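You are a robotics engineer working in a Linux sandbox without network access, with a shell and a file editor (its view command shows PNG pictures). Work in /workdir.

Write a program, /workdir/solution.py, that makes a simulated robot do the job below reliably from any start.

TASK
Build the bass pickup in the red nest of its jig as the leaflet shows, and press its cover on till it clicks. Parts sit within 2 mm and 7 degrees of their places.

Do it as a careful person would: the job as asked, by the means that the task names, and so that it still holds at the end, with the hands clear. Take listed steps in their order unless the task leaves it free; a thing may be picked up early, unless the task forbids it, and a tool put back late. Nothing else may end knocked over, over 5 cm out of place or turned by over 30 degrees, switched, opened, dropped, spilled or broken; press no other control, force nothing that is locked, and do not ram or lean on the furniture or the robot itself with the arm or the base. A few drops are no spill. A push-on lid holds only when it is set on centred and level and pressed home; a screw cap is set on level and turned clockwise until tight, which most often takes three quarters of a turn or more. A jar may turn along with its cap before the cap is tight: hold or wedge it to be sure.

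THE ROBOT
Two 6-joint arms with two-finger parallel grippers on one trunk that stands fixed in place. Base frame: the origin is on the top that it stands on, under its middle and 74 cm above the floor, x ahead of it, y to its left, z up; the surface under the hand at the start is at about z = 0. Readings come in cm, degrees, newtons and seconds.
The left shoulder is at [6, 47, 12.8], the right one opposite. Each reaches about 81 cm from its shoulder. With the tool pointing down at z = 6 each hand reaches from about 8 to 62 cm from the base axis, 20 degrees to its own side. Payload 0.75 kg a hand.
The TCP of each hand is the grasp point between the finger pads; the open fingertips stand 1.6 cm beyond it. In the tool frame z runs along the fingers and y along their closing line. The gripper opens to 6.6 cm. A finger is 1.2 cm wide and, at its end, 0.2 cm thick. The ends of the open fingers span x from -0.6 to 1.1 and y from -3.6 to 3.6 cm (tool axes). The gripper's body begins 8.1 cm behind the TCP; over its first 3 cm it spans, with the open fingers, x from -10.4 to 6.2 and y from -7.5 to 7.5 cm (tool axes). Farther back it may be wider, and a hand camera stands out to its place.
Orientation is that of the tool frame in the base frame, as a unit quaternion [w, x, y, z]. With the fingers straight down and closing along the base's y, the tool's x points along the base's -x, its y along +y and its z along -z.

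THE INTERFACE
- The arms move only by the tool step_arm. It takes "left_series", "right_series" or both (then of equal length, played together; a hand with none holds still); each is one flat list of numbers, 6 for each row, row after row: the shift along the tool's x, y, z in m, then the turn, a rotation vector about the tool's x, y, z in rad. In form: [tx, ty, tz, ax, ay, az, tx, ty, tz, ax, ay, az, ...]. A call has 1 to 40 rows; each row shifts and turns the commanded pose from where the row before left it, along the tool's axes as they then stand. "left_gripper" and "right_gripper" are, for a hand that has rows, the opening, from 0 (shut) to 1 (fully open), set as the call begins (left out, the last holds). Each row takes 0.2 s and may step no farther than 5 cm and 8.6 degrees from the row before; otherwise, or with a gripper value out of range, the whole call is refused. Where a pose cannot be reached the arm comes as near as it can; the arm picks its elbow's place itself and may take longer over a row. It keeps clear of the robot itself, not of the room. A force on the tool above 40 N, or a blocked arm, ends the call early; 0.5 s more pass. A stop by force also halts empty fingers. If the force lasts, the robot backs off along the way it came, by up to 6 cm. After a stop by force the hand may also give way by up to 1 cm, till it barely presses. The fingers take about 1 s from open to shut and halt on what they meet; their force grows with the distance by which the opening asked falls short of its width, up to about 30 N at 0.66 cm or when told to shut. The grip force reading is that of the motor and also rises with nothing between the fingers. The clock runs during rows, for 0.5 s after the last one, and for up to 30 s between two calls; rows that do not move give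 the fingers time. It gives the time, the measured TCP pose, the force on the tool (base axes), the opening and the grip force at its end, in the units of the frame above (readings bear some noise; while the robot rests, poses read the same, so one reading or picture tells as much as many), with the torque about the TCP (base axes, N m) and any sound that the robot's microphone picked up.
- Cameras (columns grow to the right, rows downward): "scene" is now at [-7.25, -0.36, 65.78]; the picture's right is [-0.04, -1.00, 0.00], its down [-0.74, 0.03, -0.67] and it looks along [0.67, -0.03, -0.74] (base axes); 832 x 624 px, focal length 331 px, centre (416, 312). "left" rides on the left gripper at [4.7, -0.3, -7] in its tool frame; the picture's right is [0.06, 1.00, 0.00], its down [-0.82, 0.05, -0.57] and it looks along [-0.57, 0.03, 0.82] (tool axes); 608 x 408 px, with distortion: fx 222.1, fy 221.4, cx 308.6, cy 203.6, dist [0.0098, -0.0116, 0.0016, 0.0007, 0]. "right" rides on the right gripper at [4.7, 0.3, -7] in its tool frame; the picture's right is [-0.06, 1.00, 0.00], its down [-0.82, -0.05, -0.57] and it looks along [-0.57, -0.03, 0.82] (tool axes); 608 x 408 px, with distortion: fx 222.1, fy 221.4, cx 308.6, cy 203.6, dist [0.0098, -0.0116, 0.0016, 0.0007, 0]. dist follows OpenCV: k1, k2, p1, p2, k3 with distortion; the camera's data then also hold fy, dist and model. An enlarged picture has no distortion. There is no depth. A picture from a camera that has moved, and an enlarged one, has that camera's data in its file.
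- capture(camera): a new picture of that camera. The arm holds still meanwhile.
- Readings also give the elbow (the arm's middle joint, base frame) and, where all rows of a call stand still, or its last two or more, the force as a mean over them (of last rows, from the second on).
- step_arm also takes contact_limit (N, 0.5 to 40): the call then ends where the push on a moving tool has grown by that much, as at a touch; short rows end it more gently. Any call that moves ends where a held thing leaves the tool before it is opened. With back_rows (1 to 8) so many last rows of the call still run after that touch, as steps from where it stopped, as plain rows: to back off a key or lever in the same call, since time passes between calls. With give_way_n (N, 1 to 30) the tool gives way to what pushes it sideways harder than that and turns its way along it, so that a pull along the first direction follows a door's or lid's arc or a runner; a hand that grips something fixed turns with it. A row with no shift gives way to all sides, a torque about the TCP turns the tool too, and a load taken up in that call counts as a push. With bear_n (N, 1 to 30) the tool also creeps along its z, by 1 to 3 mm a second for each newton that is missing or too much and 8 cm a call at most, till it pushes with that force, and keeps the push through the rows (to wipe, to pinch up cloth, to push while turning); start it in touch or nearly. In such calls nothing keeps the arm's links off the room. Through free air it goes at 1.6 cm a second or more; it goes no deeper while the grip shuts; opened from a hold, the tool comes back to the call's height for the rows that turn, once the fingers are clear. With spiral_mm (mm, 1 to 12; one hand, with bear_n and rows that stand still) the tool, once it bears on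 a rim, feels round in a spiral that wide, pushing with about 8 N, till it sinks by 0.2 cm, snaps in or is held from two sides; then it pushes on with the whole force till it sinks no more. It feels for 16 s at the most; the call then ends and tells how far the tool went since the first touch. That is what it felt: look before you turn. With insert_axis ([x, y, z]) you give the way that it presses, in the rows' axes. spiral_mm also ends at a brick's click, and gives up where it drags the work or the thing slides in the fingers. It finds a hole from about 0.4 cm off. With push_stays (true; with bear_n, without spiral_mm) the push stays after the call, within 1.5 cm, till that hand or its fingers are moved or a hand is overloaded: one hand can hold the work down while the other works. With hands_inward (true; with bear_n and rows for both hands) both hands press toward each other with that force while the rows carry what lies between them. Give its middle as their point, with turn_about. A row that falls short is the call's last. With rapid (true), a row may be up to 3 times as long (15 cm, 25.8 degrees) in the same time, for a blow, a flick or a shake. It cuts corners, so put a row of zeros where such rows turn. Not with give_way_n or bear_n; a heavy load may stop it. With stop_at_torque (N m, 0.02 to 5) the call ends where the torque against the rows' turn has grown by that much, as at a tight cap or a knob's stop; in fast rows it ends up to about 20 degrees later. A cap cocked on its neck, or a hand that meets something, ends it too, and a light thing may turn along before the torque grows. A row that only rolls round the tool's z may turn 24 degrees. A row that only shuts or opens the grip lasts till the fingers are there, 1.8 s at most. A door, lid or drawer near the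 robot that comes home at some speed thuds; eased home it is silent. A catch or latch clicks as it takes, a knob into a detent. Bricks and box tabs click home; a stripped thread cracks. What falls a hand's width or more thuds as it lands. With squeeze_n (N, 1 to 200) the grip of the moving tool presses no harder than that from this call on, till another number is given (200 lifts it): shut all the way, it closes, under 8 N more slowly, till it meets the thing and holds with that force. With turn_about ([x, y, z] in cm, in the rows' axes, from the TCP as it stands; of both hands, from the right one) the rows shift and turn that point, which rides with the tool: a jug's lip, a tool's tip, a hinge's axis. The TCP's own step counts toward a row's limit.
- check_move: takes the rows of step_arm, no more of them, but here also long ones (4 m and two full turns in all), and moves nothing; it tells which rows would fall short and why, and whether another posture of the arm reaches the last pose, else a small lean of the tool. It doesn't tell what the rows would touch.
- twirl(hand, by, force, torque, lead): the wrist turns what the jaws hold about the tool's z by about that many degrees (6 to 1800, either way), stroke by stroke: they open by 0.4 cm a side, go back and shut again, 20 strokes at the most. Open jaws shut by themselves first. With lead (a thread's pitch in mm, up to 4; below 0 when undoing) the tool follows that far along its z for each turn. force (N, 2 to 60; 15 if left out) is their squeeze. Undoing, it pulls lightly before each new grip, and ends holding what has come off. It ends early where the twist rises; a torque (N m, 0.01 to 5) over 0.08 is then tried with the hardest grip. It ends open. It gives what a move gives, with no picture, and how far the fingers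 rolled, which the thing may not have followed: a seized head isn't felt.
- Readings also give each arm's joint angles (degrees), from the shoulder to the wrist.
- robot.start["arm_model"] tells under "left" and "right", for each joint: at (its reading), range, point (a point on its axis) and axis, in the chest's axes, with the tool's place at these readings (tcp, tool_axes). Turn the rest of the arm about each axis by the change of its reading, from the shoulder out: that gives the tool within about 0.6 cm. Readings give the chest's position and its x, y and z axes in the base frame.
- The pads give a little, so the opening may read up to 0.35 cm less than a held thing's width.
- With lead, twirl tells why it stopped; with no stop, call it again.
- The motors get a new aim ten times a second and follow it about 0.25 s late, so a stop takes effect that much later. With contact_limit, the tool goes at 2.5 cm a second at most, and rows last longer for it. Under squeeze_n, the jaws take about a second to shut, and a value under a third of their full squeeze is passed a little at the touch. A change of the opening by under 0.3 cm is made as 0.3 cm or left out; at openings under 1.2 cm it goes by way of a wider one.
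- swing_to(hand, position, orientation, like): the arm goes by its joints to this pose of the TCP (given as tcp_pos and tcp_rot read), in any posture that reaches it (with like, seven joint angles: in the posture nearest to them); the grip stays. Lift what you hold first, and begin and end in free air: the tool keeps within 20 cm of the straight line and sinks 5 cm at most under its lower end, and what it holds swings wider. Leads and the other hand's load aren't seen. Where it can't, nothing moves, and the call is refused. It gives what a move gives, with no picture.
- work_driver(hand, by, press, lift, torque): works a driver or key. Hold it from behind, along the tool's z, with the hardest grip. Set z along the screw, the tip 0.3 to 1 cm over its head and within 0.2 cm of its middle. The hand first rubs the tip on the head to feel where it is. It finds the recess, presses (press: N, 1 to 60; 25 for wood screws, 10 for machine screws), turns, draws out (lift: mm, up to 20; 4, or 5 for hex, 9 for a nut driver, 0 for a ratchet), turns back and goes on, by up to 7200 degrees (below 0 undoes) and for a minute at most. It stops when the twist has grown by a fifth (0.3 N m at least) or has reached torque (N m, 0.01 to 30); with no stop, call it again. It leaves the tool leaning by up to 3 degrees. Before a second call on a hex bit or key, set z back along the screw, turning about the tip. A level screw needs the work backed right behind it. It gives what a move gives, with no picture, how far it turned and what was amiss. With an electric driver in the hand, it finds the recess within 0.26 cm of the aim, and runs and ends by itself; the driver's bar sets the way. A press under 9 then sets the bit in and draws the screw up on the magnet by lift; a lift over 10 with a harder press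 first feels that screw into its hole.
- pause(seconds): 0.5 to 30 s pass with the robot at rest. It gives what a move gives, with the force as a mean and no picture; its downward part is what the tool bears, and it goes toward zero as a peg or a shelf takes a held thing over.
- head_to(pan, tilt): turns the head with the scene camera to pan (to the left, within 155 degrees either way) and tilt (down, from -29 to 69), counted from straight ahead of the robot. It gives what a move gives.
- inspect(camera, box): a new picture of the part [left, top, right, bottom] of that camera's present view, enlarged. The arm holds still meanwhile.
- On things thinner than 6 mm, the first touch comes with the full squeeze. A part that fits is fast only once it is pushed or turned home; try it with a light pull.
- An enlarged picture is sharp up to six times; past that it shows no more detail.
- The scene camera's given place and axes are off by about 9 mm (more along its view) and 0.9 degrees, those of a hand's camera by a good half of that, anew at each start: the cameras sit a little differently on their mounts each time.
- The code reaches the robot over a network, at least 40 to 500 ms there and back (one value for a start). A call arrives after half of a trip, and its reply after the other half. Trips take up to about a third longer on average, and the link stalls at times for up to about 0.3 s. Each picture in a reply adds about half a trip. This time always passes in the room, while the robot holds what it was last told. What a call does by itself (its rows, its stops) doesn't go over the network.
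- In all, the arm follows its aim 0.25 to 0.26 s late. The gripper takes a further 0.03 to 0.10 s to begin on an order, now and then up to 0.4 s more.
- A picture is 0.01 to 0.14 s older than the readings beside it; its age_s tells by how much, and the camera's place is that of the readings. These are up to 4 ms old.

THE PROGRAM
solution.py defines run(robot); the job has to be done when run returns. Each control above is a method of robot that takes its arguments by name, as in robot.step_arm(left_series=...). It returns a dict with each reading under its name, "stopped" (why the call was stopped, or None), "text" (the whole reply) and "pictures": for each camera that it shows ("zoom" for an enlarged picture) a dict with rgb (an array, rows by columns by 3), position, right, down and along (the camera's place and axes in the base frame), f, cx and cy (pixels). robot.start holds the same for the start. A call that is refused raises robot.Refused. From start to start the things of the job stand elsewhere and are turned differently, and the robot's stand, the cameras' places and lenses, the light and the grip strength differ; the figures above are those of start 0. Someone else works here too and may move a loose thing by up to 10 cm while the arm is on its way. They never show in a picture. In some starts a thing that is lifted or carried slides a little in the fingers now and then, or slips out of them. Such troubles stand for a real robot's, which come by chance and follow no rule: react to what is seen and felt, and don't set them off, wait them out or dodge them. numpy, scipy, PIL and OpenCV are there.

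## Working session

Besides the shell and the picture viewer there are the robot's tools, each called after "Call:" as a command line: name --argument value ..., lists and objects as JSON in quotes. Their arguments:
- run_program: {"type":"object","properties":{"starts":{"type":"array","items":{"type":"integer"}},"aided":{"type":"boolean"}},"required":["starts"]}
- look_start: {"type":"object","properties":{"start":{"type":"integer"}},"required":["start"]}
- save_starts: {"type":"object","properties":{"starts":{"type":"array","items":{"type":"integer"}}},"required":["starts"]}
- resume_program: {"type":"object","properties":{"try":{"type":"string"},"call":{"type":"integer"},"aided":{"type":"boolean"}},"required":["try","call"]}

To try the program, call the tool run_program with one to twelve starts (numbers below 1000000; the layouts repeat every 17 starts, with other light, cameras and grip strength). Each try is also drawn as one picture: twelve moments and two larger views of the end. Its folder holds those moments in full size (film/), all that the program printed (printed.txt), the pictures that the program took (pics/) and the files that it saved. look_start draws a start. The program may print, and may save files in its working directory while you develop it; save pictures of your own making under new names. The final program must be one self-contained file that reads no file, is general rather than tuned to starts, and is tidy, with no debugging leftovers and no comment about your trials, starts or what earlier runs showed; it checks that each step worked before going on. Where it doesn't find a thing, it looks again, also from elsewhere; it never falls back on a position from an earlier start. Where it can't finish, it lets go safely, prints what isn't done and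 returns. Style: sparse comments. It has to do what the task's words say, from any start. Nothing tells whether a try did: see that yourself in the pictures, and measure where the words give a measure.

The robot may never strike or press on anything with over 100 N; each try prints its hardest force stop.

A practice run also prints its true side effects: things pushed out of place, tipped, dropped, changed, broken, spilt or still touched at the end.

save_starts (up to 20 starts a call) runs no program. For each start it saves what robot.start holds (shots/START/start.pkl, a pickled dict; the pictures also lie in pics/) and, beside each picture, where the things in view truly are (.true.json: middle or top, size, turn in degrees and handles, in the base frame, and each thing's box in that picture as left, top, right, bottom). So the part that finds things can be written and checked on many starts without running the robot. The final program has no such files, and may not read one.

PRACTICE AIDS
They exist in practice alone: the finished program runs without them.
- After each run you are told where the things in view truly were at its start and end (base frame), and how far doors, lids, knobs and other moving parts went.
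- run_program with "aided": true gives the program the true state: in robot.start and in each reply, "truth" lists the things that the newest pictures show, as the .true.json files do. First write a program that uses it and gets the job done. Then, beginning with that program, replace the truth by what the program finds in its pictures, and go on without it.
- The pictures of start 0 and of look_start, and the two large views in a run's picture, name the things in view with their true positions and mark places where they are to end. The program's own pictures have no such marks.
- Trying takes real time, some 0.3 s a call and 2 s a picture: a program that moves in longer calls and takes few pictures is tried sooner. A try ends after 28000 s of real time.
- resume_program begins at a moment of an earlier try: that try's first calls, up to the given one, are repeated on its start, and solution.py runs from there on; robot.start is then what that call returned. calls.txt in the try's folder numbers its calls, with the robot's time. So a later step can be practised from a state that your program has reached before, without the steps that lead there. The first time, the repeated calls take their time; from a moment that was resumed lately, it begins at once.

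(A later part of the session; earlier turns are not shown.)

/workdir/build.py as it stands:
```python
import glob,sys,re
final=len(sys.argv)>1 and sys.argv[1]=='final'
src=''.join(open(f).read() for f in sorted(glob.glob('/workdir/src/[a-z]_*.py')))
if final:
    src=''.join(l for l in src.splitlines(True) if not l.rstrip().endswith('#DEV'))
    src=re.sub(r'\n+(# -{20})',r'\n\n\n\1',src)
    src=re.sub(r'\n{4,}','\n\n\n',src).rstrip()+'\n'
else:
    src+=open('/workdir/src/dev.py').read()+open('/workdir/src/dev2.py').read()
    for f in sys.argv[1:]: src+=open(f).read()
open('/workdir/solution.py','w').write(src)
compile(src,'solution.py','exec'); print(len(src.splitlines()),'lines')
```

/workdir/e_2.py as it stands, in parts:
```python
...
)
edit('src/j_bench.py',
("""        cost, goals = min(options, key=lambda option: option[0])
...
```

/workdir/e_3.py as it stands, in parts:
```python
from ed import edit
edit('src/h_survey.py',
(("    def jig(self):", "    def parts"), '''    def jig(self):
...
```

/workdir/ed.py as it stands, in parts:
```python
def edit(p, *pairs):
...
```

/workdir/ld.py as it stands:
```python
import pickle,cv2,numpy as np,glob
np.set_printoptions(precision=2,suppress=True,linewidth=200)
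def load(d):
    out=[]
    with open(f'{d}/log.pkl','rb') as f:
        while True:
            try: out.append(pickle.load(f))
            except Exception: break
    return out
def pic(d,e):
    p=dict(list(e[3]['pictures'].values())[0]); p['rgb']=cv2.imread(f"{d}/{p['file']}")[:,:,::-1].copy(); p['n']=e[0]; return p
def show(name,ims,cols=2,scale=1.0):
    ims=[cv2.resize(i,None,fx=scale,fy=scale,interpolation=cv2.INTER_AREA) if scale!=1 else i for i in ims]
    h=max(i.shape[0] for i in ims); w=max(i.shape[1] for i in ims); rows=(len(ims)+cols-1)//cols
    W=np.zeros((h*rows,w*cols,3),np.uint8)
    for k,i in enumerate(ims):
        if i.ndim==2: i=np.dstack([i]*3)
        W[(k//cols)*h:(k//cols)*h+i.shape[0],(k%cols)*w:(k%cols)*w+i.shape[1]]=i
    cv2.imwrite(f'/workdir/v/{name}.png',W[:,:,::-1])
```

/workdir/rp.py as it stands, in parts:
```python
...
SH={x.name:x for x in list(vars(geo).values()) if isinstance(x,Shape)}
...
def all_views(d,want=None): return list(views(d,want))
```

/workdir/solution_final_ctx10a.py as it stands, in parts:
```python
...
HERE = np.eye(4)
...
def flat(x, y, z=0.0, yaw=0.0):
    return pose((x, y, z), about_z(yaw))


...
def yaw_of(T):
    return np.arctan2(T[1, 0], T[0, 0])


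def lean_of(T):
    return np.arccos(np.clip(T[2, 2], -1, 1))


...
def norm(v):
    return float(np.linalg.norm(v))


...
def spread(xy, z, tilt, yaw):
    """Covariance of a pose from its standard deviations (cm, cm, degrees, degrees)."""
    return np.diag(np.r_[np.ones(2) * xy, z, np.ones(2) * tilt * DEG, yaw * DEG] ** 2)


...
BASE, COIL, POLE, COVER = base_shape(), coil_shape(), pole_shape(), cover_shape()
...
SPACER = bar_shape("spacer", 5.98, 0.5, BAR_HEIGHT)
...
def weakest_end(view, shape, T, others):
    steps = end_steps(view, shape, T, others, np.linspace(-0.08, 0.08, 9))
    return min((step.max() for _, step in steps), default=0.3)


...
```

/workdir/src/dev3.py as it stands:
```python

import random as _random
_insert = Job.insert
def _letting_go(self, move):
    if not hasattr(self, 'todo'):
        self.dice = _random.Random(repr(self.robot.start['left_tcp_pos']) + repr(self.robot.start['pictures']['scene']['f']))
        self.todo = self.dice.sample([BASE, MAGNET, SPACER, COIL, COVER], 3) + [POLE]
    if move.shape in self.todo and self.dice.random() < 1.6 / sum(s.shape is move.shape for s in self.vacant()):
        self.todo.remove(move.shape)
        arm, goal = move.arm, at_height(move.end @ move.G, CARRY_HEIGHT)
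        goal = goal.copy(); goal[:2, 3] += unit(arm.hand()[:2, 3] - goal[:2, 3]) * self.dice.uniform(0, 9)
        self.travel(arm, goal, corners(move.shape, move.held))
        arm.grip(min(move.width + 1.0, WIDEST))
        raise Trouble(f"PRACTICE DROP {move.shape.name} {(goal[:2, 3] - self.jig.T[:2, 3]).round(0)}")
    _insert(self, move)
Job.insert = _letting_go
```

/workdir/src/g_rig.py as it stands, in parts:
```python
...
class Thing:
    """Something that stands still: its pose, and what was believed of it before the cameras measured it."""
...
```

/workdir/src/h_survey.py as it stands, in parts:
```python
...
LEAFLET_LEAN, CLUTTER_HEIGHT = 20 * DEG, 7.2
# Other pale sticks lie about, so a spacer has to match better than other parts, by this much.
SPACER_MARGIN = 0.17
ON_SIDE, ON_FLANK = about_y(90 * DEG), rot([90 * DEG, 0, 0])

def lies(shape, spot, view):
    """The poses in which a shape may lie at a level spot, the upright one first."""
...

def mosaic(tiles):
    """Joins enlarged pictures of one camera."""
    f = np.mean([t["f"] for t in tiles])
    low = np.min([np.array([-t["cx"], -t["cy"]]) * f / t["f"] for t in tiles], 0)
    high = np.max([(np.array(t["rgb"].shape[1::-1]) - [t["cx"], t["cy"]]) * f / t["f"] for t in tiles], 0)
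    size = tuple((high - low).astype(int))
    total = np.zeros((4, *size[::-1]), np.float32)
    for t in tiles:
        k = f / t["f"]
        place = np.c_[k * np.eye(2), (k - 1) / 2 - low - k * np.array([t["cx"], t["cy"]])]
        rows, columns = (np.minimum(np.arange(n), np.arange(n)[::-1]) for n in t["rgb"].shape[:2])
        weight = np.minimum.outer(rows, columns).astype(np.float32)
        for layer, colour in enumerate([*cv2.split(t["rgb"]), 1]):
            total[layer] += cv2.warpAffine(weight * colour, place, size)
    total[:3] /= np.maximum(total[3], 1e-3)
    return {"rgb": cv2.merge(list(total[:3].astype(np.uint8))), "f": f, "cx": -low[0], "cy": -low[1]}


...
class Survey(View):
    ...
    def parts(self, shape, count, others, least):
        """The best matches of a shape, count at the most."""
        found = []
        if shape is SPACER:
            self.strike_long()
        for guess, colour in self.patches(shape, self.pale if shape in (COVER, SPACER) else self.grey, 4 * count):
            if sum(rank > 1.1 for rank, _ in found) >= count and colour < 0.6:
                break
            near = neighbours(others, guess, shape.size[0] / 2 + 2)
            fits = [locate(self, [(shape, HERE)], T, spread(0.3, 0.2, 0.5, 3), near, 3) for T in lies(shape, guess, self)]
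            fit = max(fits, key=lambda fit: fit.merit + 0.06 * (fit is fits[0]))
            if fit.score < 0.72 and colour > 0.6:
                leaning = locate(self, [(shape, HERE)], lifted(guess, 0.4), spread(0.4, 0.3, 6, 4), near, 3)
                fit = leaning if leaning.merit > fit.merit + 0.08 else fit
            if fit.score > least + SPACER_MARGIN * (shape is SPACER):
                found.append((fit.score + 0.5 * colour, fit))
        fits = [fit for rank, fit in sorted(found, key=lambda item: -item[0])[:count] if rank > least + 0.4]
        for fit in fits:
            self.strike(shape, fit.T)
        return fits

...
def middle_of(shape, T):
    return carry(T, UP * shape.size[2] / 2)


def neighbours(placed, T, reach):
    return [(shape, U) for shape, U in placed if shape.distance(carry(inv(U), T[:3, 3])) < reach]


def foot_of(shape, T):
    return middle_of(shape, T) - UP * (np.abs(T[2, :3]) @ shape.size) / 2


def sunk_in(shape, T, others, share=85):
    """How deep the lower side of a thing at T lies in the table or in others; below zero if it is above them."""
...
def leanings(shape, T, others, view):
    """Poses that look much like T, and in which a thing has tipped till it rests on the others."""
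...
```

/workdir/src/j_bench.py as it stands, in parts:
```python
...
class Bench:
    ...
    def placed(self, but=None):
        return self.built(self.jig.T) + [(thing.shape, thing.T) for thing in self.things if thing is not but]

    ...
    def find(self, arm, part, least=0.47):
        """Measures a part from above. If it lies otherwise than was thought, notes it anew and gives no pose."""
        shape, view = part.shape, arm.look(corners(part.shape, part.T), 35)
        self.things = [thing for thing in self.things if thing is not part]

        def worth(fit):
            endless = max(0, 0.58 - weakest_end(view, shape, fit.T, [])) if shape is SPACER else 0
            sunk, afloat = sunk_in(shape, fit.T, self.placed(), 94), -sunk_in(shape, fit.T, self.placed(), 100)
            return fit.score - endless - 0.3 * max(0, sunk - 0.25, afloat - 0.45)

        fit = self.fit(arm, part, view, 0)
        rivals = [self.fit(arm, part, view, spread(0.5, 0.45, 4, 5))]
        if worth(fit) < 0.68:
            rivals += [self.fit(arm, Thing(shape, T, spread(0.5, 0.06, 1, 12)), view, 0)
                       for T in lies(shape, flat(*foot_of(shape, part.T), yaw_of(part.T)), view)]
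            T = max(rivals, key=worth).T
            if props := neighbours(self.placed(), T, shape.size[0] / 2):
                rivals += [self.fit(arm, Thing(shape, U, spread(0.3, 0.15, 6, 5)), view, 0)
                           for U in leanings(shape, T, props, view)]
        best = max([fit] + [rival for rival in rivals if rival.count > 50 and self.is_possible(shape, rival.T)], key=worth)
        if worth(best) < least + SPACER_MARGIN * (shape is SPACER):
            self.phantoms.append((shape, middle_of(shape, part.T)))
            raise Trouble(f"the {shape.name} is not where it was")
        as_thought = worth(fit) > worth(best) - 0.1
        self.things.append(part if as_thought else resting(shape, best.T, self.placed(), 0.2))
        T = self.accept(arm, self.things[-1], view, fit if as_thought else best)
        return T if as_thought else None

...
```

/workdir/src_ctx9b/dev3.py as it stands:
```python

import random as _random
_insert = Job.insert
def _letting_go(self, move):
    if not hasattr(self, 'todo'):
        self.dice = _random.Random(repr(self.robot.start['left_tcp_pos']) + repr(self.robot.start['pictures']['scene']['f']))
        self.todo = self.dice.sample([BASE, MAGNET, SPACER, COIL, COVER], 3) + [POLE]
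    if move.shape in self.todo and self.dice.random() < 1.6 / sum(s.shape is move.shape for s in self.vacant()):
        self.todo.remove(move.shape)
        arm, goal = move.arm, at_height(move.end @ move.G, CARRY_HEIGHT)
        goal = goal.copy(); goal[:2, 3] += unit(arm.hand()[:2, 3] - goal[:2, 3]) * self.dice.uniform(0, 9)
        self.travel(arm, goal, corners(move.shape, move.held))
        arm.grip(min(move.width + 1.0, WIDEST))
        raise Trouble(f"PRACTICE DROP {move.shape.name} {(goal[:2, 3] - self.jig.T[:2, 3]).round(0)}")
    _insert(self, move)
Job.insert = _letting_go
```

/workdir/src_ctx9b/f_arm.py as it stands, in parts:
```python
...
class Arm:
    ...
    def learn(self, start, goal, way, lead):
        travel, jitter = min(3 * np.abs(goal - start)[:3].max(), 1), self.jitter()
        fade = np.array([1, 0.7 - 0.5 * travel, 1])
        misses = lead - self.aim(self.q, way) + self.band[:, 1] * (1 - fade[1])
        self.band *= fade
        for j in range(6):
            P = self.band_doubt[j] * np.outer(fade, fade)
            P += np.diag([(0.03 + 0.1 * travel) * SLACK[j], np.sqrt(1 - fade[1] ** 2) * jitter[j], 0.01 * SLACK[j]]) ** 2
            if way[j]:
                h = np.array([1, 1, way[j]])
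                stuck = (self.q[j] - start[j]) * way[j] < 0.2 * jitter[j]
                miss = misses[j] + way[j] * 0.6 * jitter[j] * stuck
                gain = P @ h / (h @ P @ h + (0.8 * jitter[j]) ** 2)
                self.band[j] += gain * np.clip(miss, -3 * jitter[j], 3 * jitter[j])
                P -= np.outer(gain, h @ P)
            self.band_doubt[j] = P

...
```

View /workdir/v/a.png

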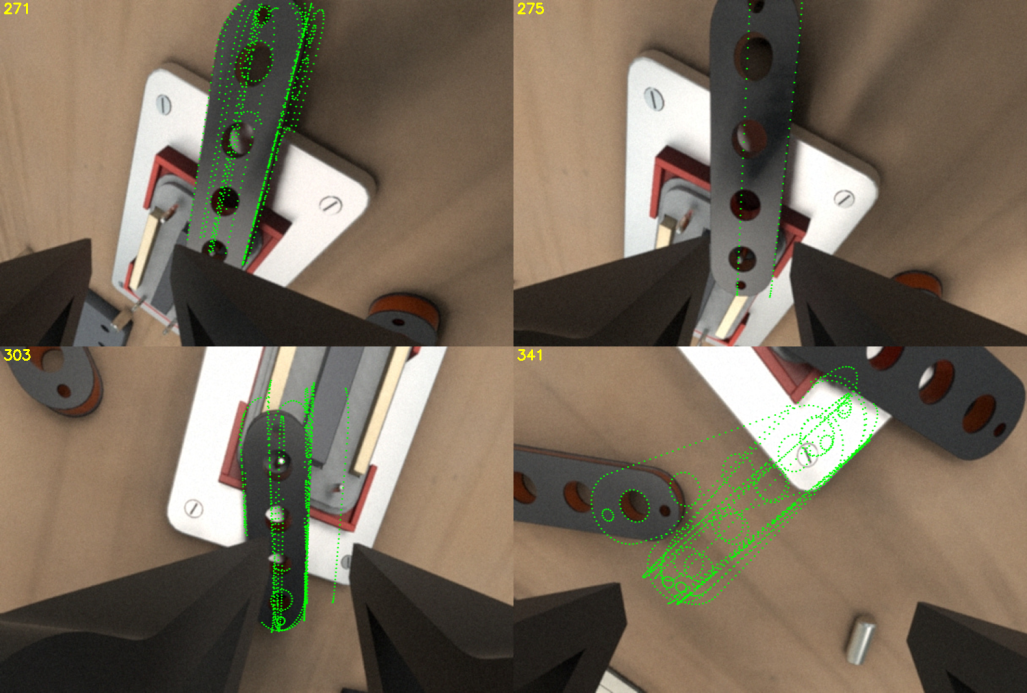

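```bash
cd /workdir; python3 - <<'E'
from ed import edit
edit('src/j_bench.py',
(('        def worth(fit):','        best = max([fit]'),'''        def worth(fit):
            endless = max(0, 0.58 - weakest_end(view, shape, fit.T, [])) if shape is SPACER else 0
            sunk, afloat = sunk_in(shape, fit.T, self.placed(), 94), -sunk_in(shape, fit.T, self.placed(), 100)
            return fit.score - handicap(shape, fit.T) - endless - 0.3 * max(0, sunk - 0.25, afloat - 0.45)

        def alike(T):
            return lies(shape, flat(*foot_of(shape, T), yaw_of(T)), view)

        fit = self.fit(arm, part, view, 0)
        rivals = [self.fit(arm, part, view, spread(0.5, 0.45, 4, 5))]
        if worth(fit) < 0.68 - handicap(shape, HERE):
            rivals += [self.fit(arm, Thing(shape, T, spread(0.5, 0.06, 1, 12)), view, 0) for T in alike(part.T)]
            T = max(rivals, key=worth).T
            if props := neighbours(self.placed(), T, shape.size[0] / 2):
                rivals += [self.fit(arm, Thing(shape, U, spread(0.4, 0.2, 6, 5)), view, 0)
                           for seed in [T, *alike(T)[:2]] for U in leanings(shape, seed, props, view)]
'''),
('if worth(best) < least + SPACER_MARGIN * (shape is SPACER):','if worth(best) < least:'))
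edit('src/h_survey.py',
('''# Other pale sticks lie about, so a spacer has to match better than other parts, by this much.
SPACER_MARGIN = 0.17
''',''),
('''def mosaic(tiles):''','''def handicap(shape, T):
    """What shows little but two straight edges has many look-alikes, so it has to match better by this much."""
    return 0.17 * (shape is SPACER or shape is COIL and lean_of(T) > 1)


def mosaic(tiles):'''),
('if fit.score > least + SPACER_MARGIN * (shape is SPACER):','if fit.score > least + handicap(shape, fit.T):'))
E
cat > dr11.py <<'E'
import sys,types
from rp import *
def run_find(v):
    f=v.fits[0]; s=SH[f['shape']]; oth=[(SH[n],U) for n,U in f['others']]; v.camera=f['camera']
    b=object.__new__(Bench); b.things=[]; b.phantoms=[]
    b.placed=lambda but=None:oth
    b.survey=types.SimpleNamespace(in_leaflet=lambda P:False)
    part=Thing(s,f['prior'],f['doubt'])
    b.rig=types.SimpleNamespace(doubt=lambda a,q,t:t.doubt+(0 if t is part else spread(.12,.12,.3,.3)))
    arm=types.SimpleNamespace(look=lambda *a:v,q=None); got=[]
    b.accept=lambda a,t,v,fit:(got.append(fit),fit.T)[1]
    try: b.find(arm,part)
    except Trouble: return s,None,oth
    return s,got[0],oth
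for a in sys.argv[1:]:
    r,ns=a.split(':')
    for v in all_views('runs/030_start'+r,set(map(int,ns.split(',')))):
        if not v.fits: continue
        s,fit,oth=run_find(v); m=middle_of(s,(fit or types.SimpleNamespace(T=v.fits[0]['prior'])).T)
        t=min([x for x in v.truth if s.name in x['name']],key=lambda x:norm(x['centre']-m),default={})
        print(r,v.n,s.name,fit and (round(fit.score,2),m,round(np.degrees(lean_of(fit.T)))),'TRUE',t.get('centre'),t.get('tilt'),flush=True)
E
(python3 dr11.py 325:267,269,271,273,303,323,341,343,346,348,350,352,381,406,408 > o1.txt 2>&1 & python3 dr11.py 324:312,317,327,349,351,355,357,410,446,450,452 323:301,307,309,311 321:419,473,526 322:505,537 > o2.txt 2>&1; wait); cat o1.txt o2.txt
```

```text
325 267 coil (np.float64(0.72), array([34.26,  9.7 ,  1.97]), 20) TRUE [34.2, 9.5, 2.0] 21
325 269 coil (np.float64(0.8), array([34.29,  9.68,  2.01]), 20) TRUE [34.2, 9.5, 2.0] 21
325 271 coil (np.float64(0.77), array([34.34,  9.76,  2.04]), 19) TRUE [34.2, 9.5, 2.0] 21
325 273 coil (np.float64(0.73), array([34.35,  9.76,  2.02]), 18) TRUE [34.2, 9.5, 2.0] 21
325 303 coil (np.float64(0.72), array([34.21,  9.59,  2.01]), 22) TRUE [34.1, 9.4, 2.0] 21
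325 323 coil None TRUE [44.6, 4.1, 0.6] 0
325 341 coil None TRUE [34.1, 9.4, 2.0] 21
325 343 coil (np.float64(0.75), array([34.24,  9.61,  1.98]), 21) TRUE [34.1, 9.4, 2.0] 21
325 346 coil (np.float64(0.77), array([34.28,  9.57,  2.02]), 20) TRUE [34.1, 9.4, 2.0] 21
325 348 coil (np.float64(0.81), array([34.25,  9.63,  2.01]), 21) TRUE [34.1, 9.4, 2.0] 21
325 350 coil (np.float64(0.77), array([34.23,  9.61,  2.02]), 21) TRUE [34.1, 9.4, 2.0] 21
325 352 coil (np.float64(0.76), array([34.15,  9.58,  2.01]), 21) TRUE [34.1, 9.4, 2.0] 21
325 381 coil (np.float64(0.79), array([34.54,  9.61,  2.03]), 21) TRUE [34.4, 9.3, 2.0] 21
325 406 coil (np.float64(0.72), array([34.57,  9.63,  2.02]), 21) TRUE [34.5, 9.3, 2.0] 21
325 408 coil (np.float64(0.78), array([34.58,  9.62,  2.02]), 21) TRUE [34.5, 9.3, 2.0] 21
324 312 coil (np.float64(0.83), array([32.81,  7.45,  1.52]), 93) TRUE [33.1, 7.4, 1.7] 87
324 317 coil (np.float64(0.78), array([8.03, 0.68, 0.77]), 0) TRUE [8.4, 0.7, 0.6] 0
324 327 coil (np.float64(0.88), array([8.05, 0.7 , 0.71]), 0) TRUE [8.4, 0.7, 0.6] 0
324 349 coil (np.float64(0.74), array([32.29,  8.1 ,  2.95]), 72) TRUE [33.1, 7.4, 1.7] 87
324 351 coil (np.float64(0.68), array([32.14,  7.71,  3.84]), 73) TRUE [33.1, 7.4, 1.7] 87
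324 355 coil (np.float64(0.7), array([32.38,  7.67,  3.99]), 81) TRUE [33.1, 7.4, 1.7] 87
324 357 coil (np.float64(0.86), array([32.73,  7.46,  1.6 ]), 93) TRUE [33.1, 7.4, 1.7] 87
324 410 coil None TRUE [35.0, -2.0, 3.1] 0
324 446 coil (np.float64(0.7), array([33.22, -8.66,  1.81]), 84) TRUE [35.0, -2.0, 3.1] 0
324 450 coil (np.float64(0.7), array([32.99, -8.65,  1.76]), 82) TRUE [35.0, -2.0, 3.1] 0
324 452 coil (np.float64(0.71), array([33.06, -8.71,  1.7 ]), 84) TRUE [35.0, -2.0, 3.1] 0
323 301 coil None TRUE [32.5, 14.3, 3.1] 0
323 307 coil None TRUE [32.5, 14.3, 3.1] 0
323 309 coil None TRUE [32.5, 14.3, 3.1] 0
323 311 coil (np.float64(0.6), array([34.41, 20.8 ,  1.52]), 86) TRUE [32.5, 14.3, 3.1] 0
321 419 spacer (np.float64(0.81), array([33.76, -5.4 ,  0.95]), 90) TRUE [34.1, -5.0, 1.1] 88
322 505 spacer (np.float64(0.94), array([33.46, 21.45,  1.14]), 90) TRUE [33.5, 21.0, 1.1] 90
322 537 spacer (np.float64(0.94), array([33.44, 21.46,  1.12]), 91) TRUE [33.5, 21.0, 1.1] 90
```

```bash
cd /workdir; awk '$1>=121 && $1<=187' runs/030_start324/trace.txt | grep -v "found\|measure" | cut -c1-140 | head -42; awk '$1>=170 && $1<=194' runs/030_start321/trace.txt | cut -c1-120 | head -24
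```

```text
 121  sight jig 0.84 514 0.98 [ 0.14 -0.33 -0.39 -0.1  -0.09  0.04]
 121 CHECK spacer False 0.38 0.92 0.85 -0.02 TRUE pickup base plate [2.15, 0.02, 0.36] tilt 0
 121 CHECK spacer False 0.47 0.74 0.88 -0.21 TRUE bar magnet [-1.73, -0.0, 0.06] tilt 0
 129 MOVE spacer right 0.60 [ 36.3 -26.1   0.1] [31.7 -2. ] G [0.  0.4 0.  0. ] 1.50
 129  travel 0.63 3 21.98
 131  sight spacer 0.91 102 6.42 [ 0.35 -0.77 -1.79  1.26 -0.51  0.43]
 131  sight spacer 0.97 99 1.06 [ 1.87 -1.74 -4.99  0.5  -1.49  0.6 ]
 133  sight spacer 0.84 124 7.10 [ 0.06 -0.05 -0.45 -1.5  -0.03  0.07]
 134   trim 1 [-0.28 -0.12  0.15 -0.26 -0.17 -0.09]
 135   sink 0.70 0.75 [0.85 1.06]
 136   sink 0.38 0.41 [-0.    0.66]
 138   trim 2 [-0.51 -0.47 -0.01  0.52 -1.04 -0.21]
 138  at grasp [ 0.51  0.47  0.01 -0.52  1.04  0.21]
 139  gripped 0.40 16.80 [ 0.94 -0.12  0.42 -0.58  0.97 -0.02]
 140  travel 0.63 3 6.30
 142   in hand 0.90 63 [-0.64 -0.09  0.13 -0.03 -0.09 -0.32] | 0.91 63 [-0.36  0.66 -1.13]  TRUE maple spacer [0.23, -0.02, 0.15] tilt 2
 142  sight jig 0.94 194 0.69 [-0.24  0.1  -0.08  0.23  0.12 -0.03]
 144   in hand 0.91 62 [-0.67 -0.08  0.13 -0.1  -0.02 -0.14] | 0.91 62 [-0.44  0.61 -0.8 ]  TRUE maple spacer [0.32, -0.14, 0.07] tilt 1
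 144  sight jig 0.92 185 0.73 [-0.11  0.3   0.29  0.14  0.02 -0.  ]
 145   trim 1 [ 0.11  0.24 -0.33 -0.19 -0.3  -0.03]
 146   sink 0.35 0.30 [0.   1.07]
 147   sink 0.23 0.03 [0.33 0.96]
 148   sink 0.26 0.24 [-0.22 -0.05]
 148  sunk spacer -0.04 0.00 [-0.22 -0.05 -0.37  0.06  0.27 -0.03]
 150  travel 0.63 3 6.30
 152  sight jig 0.78 456 0.29 [ 0.03  0.19  0.02 -0.05 -0.11  0.04]
 152 CHECK spacer True 0.88 0.03 0.91 0.07 TRUE maple spacer [0.31, -0.15, 0.03] tilt 0
 152 RELAY spacer right 7.35 [27.3 -2.9  0.3] [ 40.5 -27. ] G [ -0.    0.8 -35.   84.5] 6.60
 152  travel 0.63 3 6.30
 154  sight spacer 0.88 177 1.17 [-0.2   0.6   0.17  0.16 -0.44  0.1 ]
 154  sight spacer 0.88 177 0.04 [-0.22  0.59  0.19  0.25 -0.48  0.2 ]
 156  sight spacer 0.74 176 0.48 [ 0.12  0.22 -0.13 -0.04 -0.24  0.  ]
 157   trim 1 [ 0.43 -0.66 -0.18 -0.34 -0.4  -0.07]
 158   sink 0.70 0.66 [0.15 0.3 ]
 159   sink 0.35 0.29 [0.2  0.05]
 160   sink 0.06 0.00 [ 0.3  -0.05]
 161   sink 0.12 0.01 [0.1  0.48]
 161   trim 0 [-0.1  -0.48 -0.47 -0.06 -0.27 -0.13]
 161  at grasp [0.1  0.48 0.47 0.06 0.27 0.13]
 162  gripped 5.92 12.50 [ 0.32  0.28  0.57  0.31  0.21 -0.12]
 173 RELAY spacer right 7.36 [27.7 -2.8  0.3] [ 40.5 -27. ] G [ -0.    0.8 -35.   84.5] 6.60
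 173  travel 0.63 3 22.05
 170   sink 0.18 0.06 [ 0.36 -0.28]
 171   sink 0.06 -0.02 [ 0.36 -0.48]
 172   sink 0.14 -0.04 [ 0.11 -0.47]
 172  sunk base plate 0.12 0.00 [ 0.11 -0.47  1.25  0.06  0.45  0.07]
 174  travel 0.63 3 6.30
 176  sight jig 0.77 474 1.18 [ 0.12  0.   -0.22  0.16 -0.32  0.08]
 176   measure base plate 0.73 665 1.49 [-0.29 -0.2   0.08 -0.04  0.    0.05]
 176   measure base plate 0.75 666 0.06 [-0.29 -0.07  0.3  -0.16 -0.05  0.09]
 176 CHECK base plate True 0.73 0.15 0.75 0.04 TRUE pickup base plate [0.07, 0.44, 0.1] tilt 0
 176 MOVE magnet right 1.04 [44.3 -2.2  0. ] [33.9  2.5] G [ 0.   0.5 -8.   0. ] 2.19
 177  travel 0.63 3 22.07
 179  sight magnet 0.85 142 4.38 [-0.38 -1.63 -0.48 -0.4   0.01 -0.04]
 179  sight magnet 0.90 142 0.97 [-0.33 -1.98 -1.77 -3.31 -0.05 -0.13]
 181  sight magnet 0.90 141 7.90 [ 0.24  0.48  1.66  0.2   0.44 -0.12]
 183   trim 2 [ 0.02 -0.35  1.01 -0.49  0.65  0.26]
 184   sink 0.70 1.04 [-2.44 -1.65]
 194   trim 9 [ 2.06  1.64  4.07 -2.48  1.41  0.14]
 194  at grasp [-2.06 -1.64 -4.07  2.48 -1.41 -0.14]
 194 TROUBLE the fingers do not get down beside the magnet
```

```bash
cd /workdir; python3 - <<'E'
from ld import *
for d,a,b in (('runs/030_start324',161,164),('runs/030_start321',181,194)):
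  for e in load(d):
    if a<=e[0]<=b and e[1] in('step_arm','swing_to'):
        r=e[3]; print(e[0],e[1],r['right_tcp_pos'],r['right_ft_force'],r['right_joint angles'],r['right_width'],len(e[2].get('right_series',[]))//6,(r['stopped'] or '')[:230],r.get('heard') or '')
    if a<=e[0]<=b and e[1]=='note' and e[2]=='drive' and 'start321' in d and e[0]<189: print('      goal-start',np.degrees(e[3]['goal']-e[3]['start']),'end-start',np.degrees(e[3]['end']-e[3]['start']), e[3]['free'])
E
```

```text
161 step_arm [26.68, -2.33, 2.18] [0.0, 3.3, 0.0] [82.2, 34.9, 0.0, 92.2, -54.3, 62.7, 116.2] 5.92 7  
162 step_arm [26.63, -2.47, 3.15] [0.5, -1.8, 0.4] [82.2, 33.7, 0.0, 92.1, -53.7, 63.7, 115.1] 3.12 5 stopped in row 3 (right hand): the held thing left the tool; the commanded pose is now the measured one 
163 swing_to [26.63, -2.47, 3.16] [0.4, -0.5, -0.2] [82.2, 33.7, 0.0, 92.1, -53.7, 63.7, 115.2] 1.16 0  
164 step_arm [26.63, -2.44, 4.08] [1.1, 5.8, -0.4] [82.2, 32.7, 0.0, 91.7, -53.1, 64.5, 113.6] 0.0 5  
181 step_arm [44.09, -1.57, 3.05] [-6.4, -7.2, -1.9] [48.9, 49.0, 0.0, 51.0, 3.5, 70.9, 139.8] 2.18 5  
      goal-start [ 0.   -0.36  0.    0.    0.    0.27] end-start [-0.03 -0.4   0.16  0.08 -0.06  0.38] True
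182 step_arm [44.13, -1.48, 2.94] [6.9, 7.3, 0.0] [48.9, 49.1, 0.0, 51.2, 3.6, 70.2, 139.8] 2.18 5  
      goal-start [ 0.    0.    0.    0.   -0.2  -0.14] end-start [ 0.   -0.01  0.27  0.09 -0.63 -0.02] True
183 step_arm [43.92, -1.67, 1.89] [-3.8, -3.0, -1.9] [48.9, 49.7, 0.0, 52.0, 3.7, 69.7, 139.3] 2.18 5  
      goal-start [ 0.    0.7   0.    0.   -0.31 -0.26] end-start [-0.    0.62  0.78  0.11 -0.51 -0.5 ] False
184 step_arm [44.09, -1.74, 1.69] [6.7, 8.3, 0.9] [48.5, 49.7, 0.0, 52.5, 4.6, 69.0, 138.6] 2.18 5  
      goal-start [-0.42  0.    0.    1.03 -0.73 -0.48] end-start [-0.45 -0.    0.46  0.91 -0.73 -0.68] True
185 step_arm [43.95, -1.7, 1.77] [-2.3, -1.0, -1.4] [48.7, 49.1, 0.0, 53.4, 4.1, 68.3, 139.1] 2.18 5  
      goal-start [ 0.26 -0.32  0.   -0.52 -0.38  0.45] end-start [ 0.28 -0.55  0.91 -0.47 -0.75  0.48] True
186 step_arm [43.92, -1.79, 1.71] [5.1, 6.7, -0.9] [48.7, 48.8, 0.0, 54.2, 4.1, 67.6, 139.0] 2.18 5  
      goal-start [ 0.   -0.23  0.   -0.09 -0.53  0.  ] end-start [-0.03 -0.35  0.81  0.02 -0.63 -0.05] True
187 step_arm [43.94, -1.85, 1.61] [3.9, 5.4, -0.6] [48.7, 48.5, 0.0, 54.9, 4.1, 66.9, 139.0] 2.18 5  
      goal-start [ 0.   -0.28  0.    0.   -0.7   0.  ] end-start [-0.04 -0.26  0.72 -0.03 -0.73 -0.07] True
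188 step_arm [43.97, -1.73, 1.68] [-1.4, -1.1, -1.9] [48.7, 48.3, 0.0, 55.3, 4.3, 66.2, 139.0] 2.18 5  
189 step_arm [43.95, -1.77, 1.61] [6.9, 8.7, 1.2] [48.7, 48.1, 0.0, 55.8, 4.4, 65.7, 138.5] 2.18 5  
190 step_arm [43.88, -1.82, 1.9] [0.0, 2.0, -0.7] [48.7, 47.4, 0.0, 56.6, 4.5, 65.3, 138.7] 2.18 5  
191 step_arm [44.05, -1.74, 1.82] [0.5, 2.0, -0.6] [48.4, 47.4, 0.0, 56.9, 5.1, 64.4, 138.3] 2.18 5  
192 step_arm [44.05, -1.77, 1.66] [6.6, 7.6, 1.2] [48.6, 47.4, 0.0, 57.2, 4.4, 64.1, 138.6] 2.18 5  
193 step_arm [43.91, -1.75, 1.63] [9.6, 10.0, 3.6] [48.6, 47.2, 0.0, 57.6, 4.7, 63.8, 138.5] 2.18 5  
194 step_arm [23.14, -50.29, 23.66] [1.3, -0.3, 3.0] [-9.6, -36.7, 0.0, 120.6, -1.2, 93.9, -8.8] 2.18 31  
```

```bash
cd /workdir; python3 - <<'E'
from ld import *
import collections
R=[[] for _ in range(6)]; big=collections.Counter()
for d in sorted(glob.glob('runs/02[6-9]*')+glob.glob('runs/030*')):
    for e in load(d):
        if e[1]=='note' and e[2]=='drive' and e[3]['n']==1 and e[3]['free']:
            x=e[3]; m=np.degrees(x['end']-x['start'])
            for j in range(6):
                if x['way'][j]==0:
                    R[j].append(m[j])
                    if abs(m[j])>[.15,.25,.35,.35,.45,.35][j]: big[d[5:],x['side'],j]+=1
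for j in range(6): print(j,len(R[j]),np.percentile(np.abs(R[j]),[50,80,90,95,99,100]),np.mean(R[j]).round(3))
print(big.most_common(12))
for e in load('runs/030_start321'):
    if e[1]=='note' and e[2]=='drive' and e[3]['side']=='right' and e[0]<300 and (e[0]<184 or e[3]['n']>1): print(e[0],e[3]['n'],np.degrees(e[3]['band'][2]),e[3]['way'][2],np.degrees(e[3]['end']-e[3]['goal'])[2].round(2),end=' | ')
E
```

```text
0 3706 [0.02 0.03 0.05 0.08 0.18 0.38] 0.001
1 1809 [0.02 0.04 0.05 0.06 0.11 0.68] -0.018
2 3436 [0.04 0.13 0.23 0.34 0.63 1.79] -0.005
3 1725 [0.05 0.1  0.14 0.19 0.32 0.57] -0.001
4 1740 [0.07 0.19 0.27 0.33 0.52 1.19] -0.014
5 1662 [0.03 0.1  0.16 0.22 0.39 0.8 ] 0.006
[(('030_start321', 'right', 2), 29), (('030_start327', 'left', 0), 24), (('029_start308', 'left', 2), 16), (('026_start209', 'left', 2), 11), (('030_start322', 'left', 0), 10), (('027_start227', 'left', 2), 9), (('030_start323', 'left', 2), 8), (('030_start320', 'right', 2), 7), (('030_start322', 'left', 2), 7), (('026_start13', 'left', 2), 5), (('027_start221', 'left', 2), 5), (('027_start227', 'right', 2), 5)]
5 10 [0.   0.   0.36] 1.0 0.49 | 34 13 [-0.11 -0.11  0.3 ] -1.0 -0.76 | 36 6 [-0.08  0.35  0.27] -1.0 0.28 | 38 6 [-0.08  0.12  0.27] 1.0 -0.08 | 40 6 [-0.06  0.11  0.29] -1.0 0.12 | 42 5 [-0.06  0.01  0.29] -1.0 0.1 | 44 5 [-0.06 -0.05  0.29] 1.0 0.48 | 46 15 [-0.08 -0.3   0.28] 1.0 -0.04 | 178 16 [-0.15 -0.14  0.26] 1.0 0.33 | 180 2 [-0.15 -0.14  0.26] 1.0 0.52 | 182 1 [-0.18 -0.39  0.26] 0.0 0.16 | 183 1 [-0.18 -0.27  0.26] 0.0 0.27 | 195 16 [-0.18 -0.    0.26] 1.0 -0.12 | 203 16 [-0.14  0.04  0.26] 1.0 1.52 | 205 2 [-0.2  -0.56  0.26] 1.0 -0.04 | 219 16 [-0.2  -0.01  0.25] 1.0 0.41 | 227 16 [-0.33 -0.15  0.24] 1.0 1.32 | 229 2 [-0.38 -0.66  0.24] 1.0 0.02 | 246 16 [-0.39 -0.    0.24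] 1.0 0.14 | 254 17 [-0.43 -0.06  0.24] 1.0 0.82 | 256 2 [-0.46 -0.36  0.23] 1.0 0.72 | 270 16 [-0.48 -0.01  0.23] 1.0 -0.36 | 278 16 [-0.37  0.15  0.24] 1.0 0.49 | 280 2 [-0.38 -0.08  0.24] 1.0 0.14 | 292 10 [-0.49 -0.32  0.29] 1.0 -0.36 | 
```

```bash
cd /workdir; python3 - <<'E'
from ld import *
X={}
for d in sorted(glob.glob('runs/02[6-9]*')+glob.glob('runs/030*')):
    D=[e[3] for e in load(d) if e[1]=='note' and e[2]=='drive']
    for x,y in zip(D,D[1:]):
        if x['side']!=y['side'] or x['n']>1 or y['n']>1 or not x['free']: continue
        m=np.degrees(x['end']-x['start']); n=np.degrees(y['end']-y['goal'])
        for j in range(6):
            if x['way'][j]==0 and abs(m[j])>[.1,.1,.2,.2,.25,.2][j]:
                s=np.sign(m[j]); X.setdefault((j,int(y['way'][j]*s)),[]).append((m[j]*s,n[j]*s))
for k in sorted(X):
    A=np.array(X[k]); 
    if len(A)>8: print(k,len(A),'slip',A[:,0].mean().round(2),'next miss',A[:,1].mean().round(2),'sd',A[:,1].std().round(2),'big',A[A[:,0]>np.percentile(A[:,0],75)].mean(0))
E
```

```text
(0, -1) 30 slip 0.18 next miss 0.19 sd 0.14 big [0.27 0.26]
(0, 0) 75 slip 0.14 next miss 0.06 sd 0.11 big [0.2  0.12]
(1, -1) 16 slip 0.34 next miss 0.4 sd 0.28 big [0.62 0.71]
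(2, -1) 22 slip 0.43 next miss 0.3 sd 0.28 big [0.67 0.51]
(2, 0) 382 slip 0.37 next miss 0.15 sd 0.26 big [0.62 0.3 ]
(3, -1) 51 slip 0.28 next miss 0.14 sd 0.24 big [0.4  0.23]
(3, 0) 18 slip 0.3 next miss 0.15 sd 0.28 big [0.4  0.28]
(4, -1) 83 slip 0.36 next miss 0.09 sd 0.2 big [0.49 0.19]
(4, 0) 79 slip 0.37 next miss 0.1 sd 0.23 big [0.55 0.21]
(4, 1) 28 slip 0.39 next miss 0.09 sd 0.23 big [0.59 0.25]
(5, -1) 46 slip 0.32 next miss 0.1 sd 0.18 big [0.51 0.16]
(5, 0) 34 slip 0.28 next miss -0.02 sd 0.19 big [0.38 0.03]
(5, 1) 13 slip 0.31 next miss 0.14 sd 0.26 big [0.52 0.35]
```

```bash
cd /workdir; python3 - <<'E'
from ed import edit
edit('src/f_arm.py',('''        self.band *= fade
''','''        crept = (self.q - start) * (way == 0)
        self.band *= fade
        self.band[:, 1] -= 0.7 * crept * (np.abs(crept) > 1.3 * jitter)
'''))
E
python3 build.py src/dev3.py; python3 names.py; rm -rf src_ctx10; cp -r src src_ctx10
```

```text
2328 lines
undefined []
unused []
unknown attrs []
```

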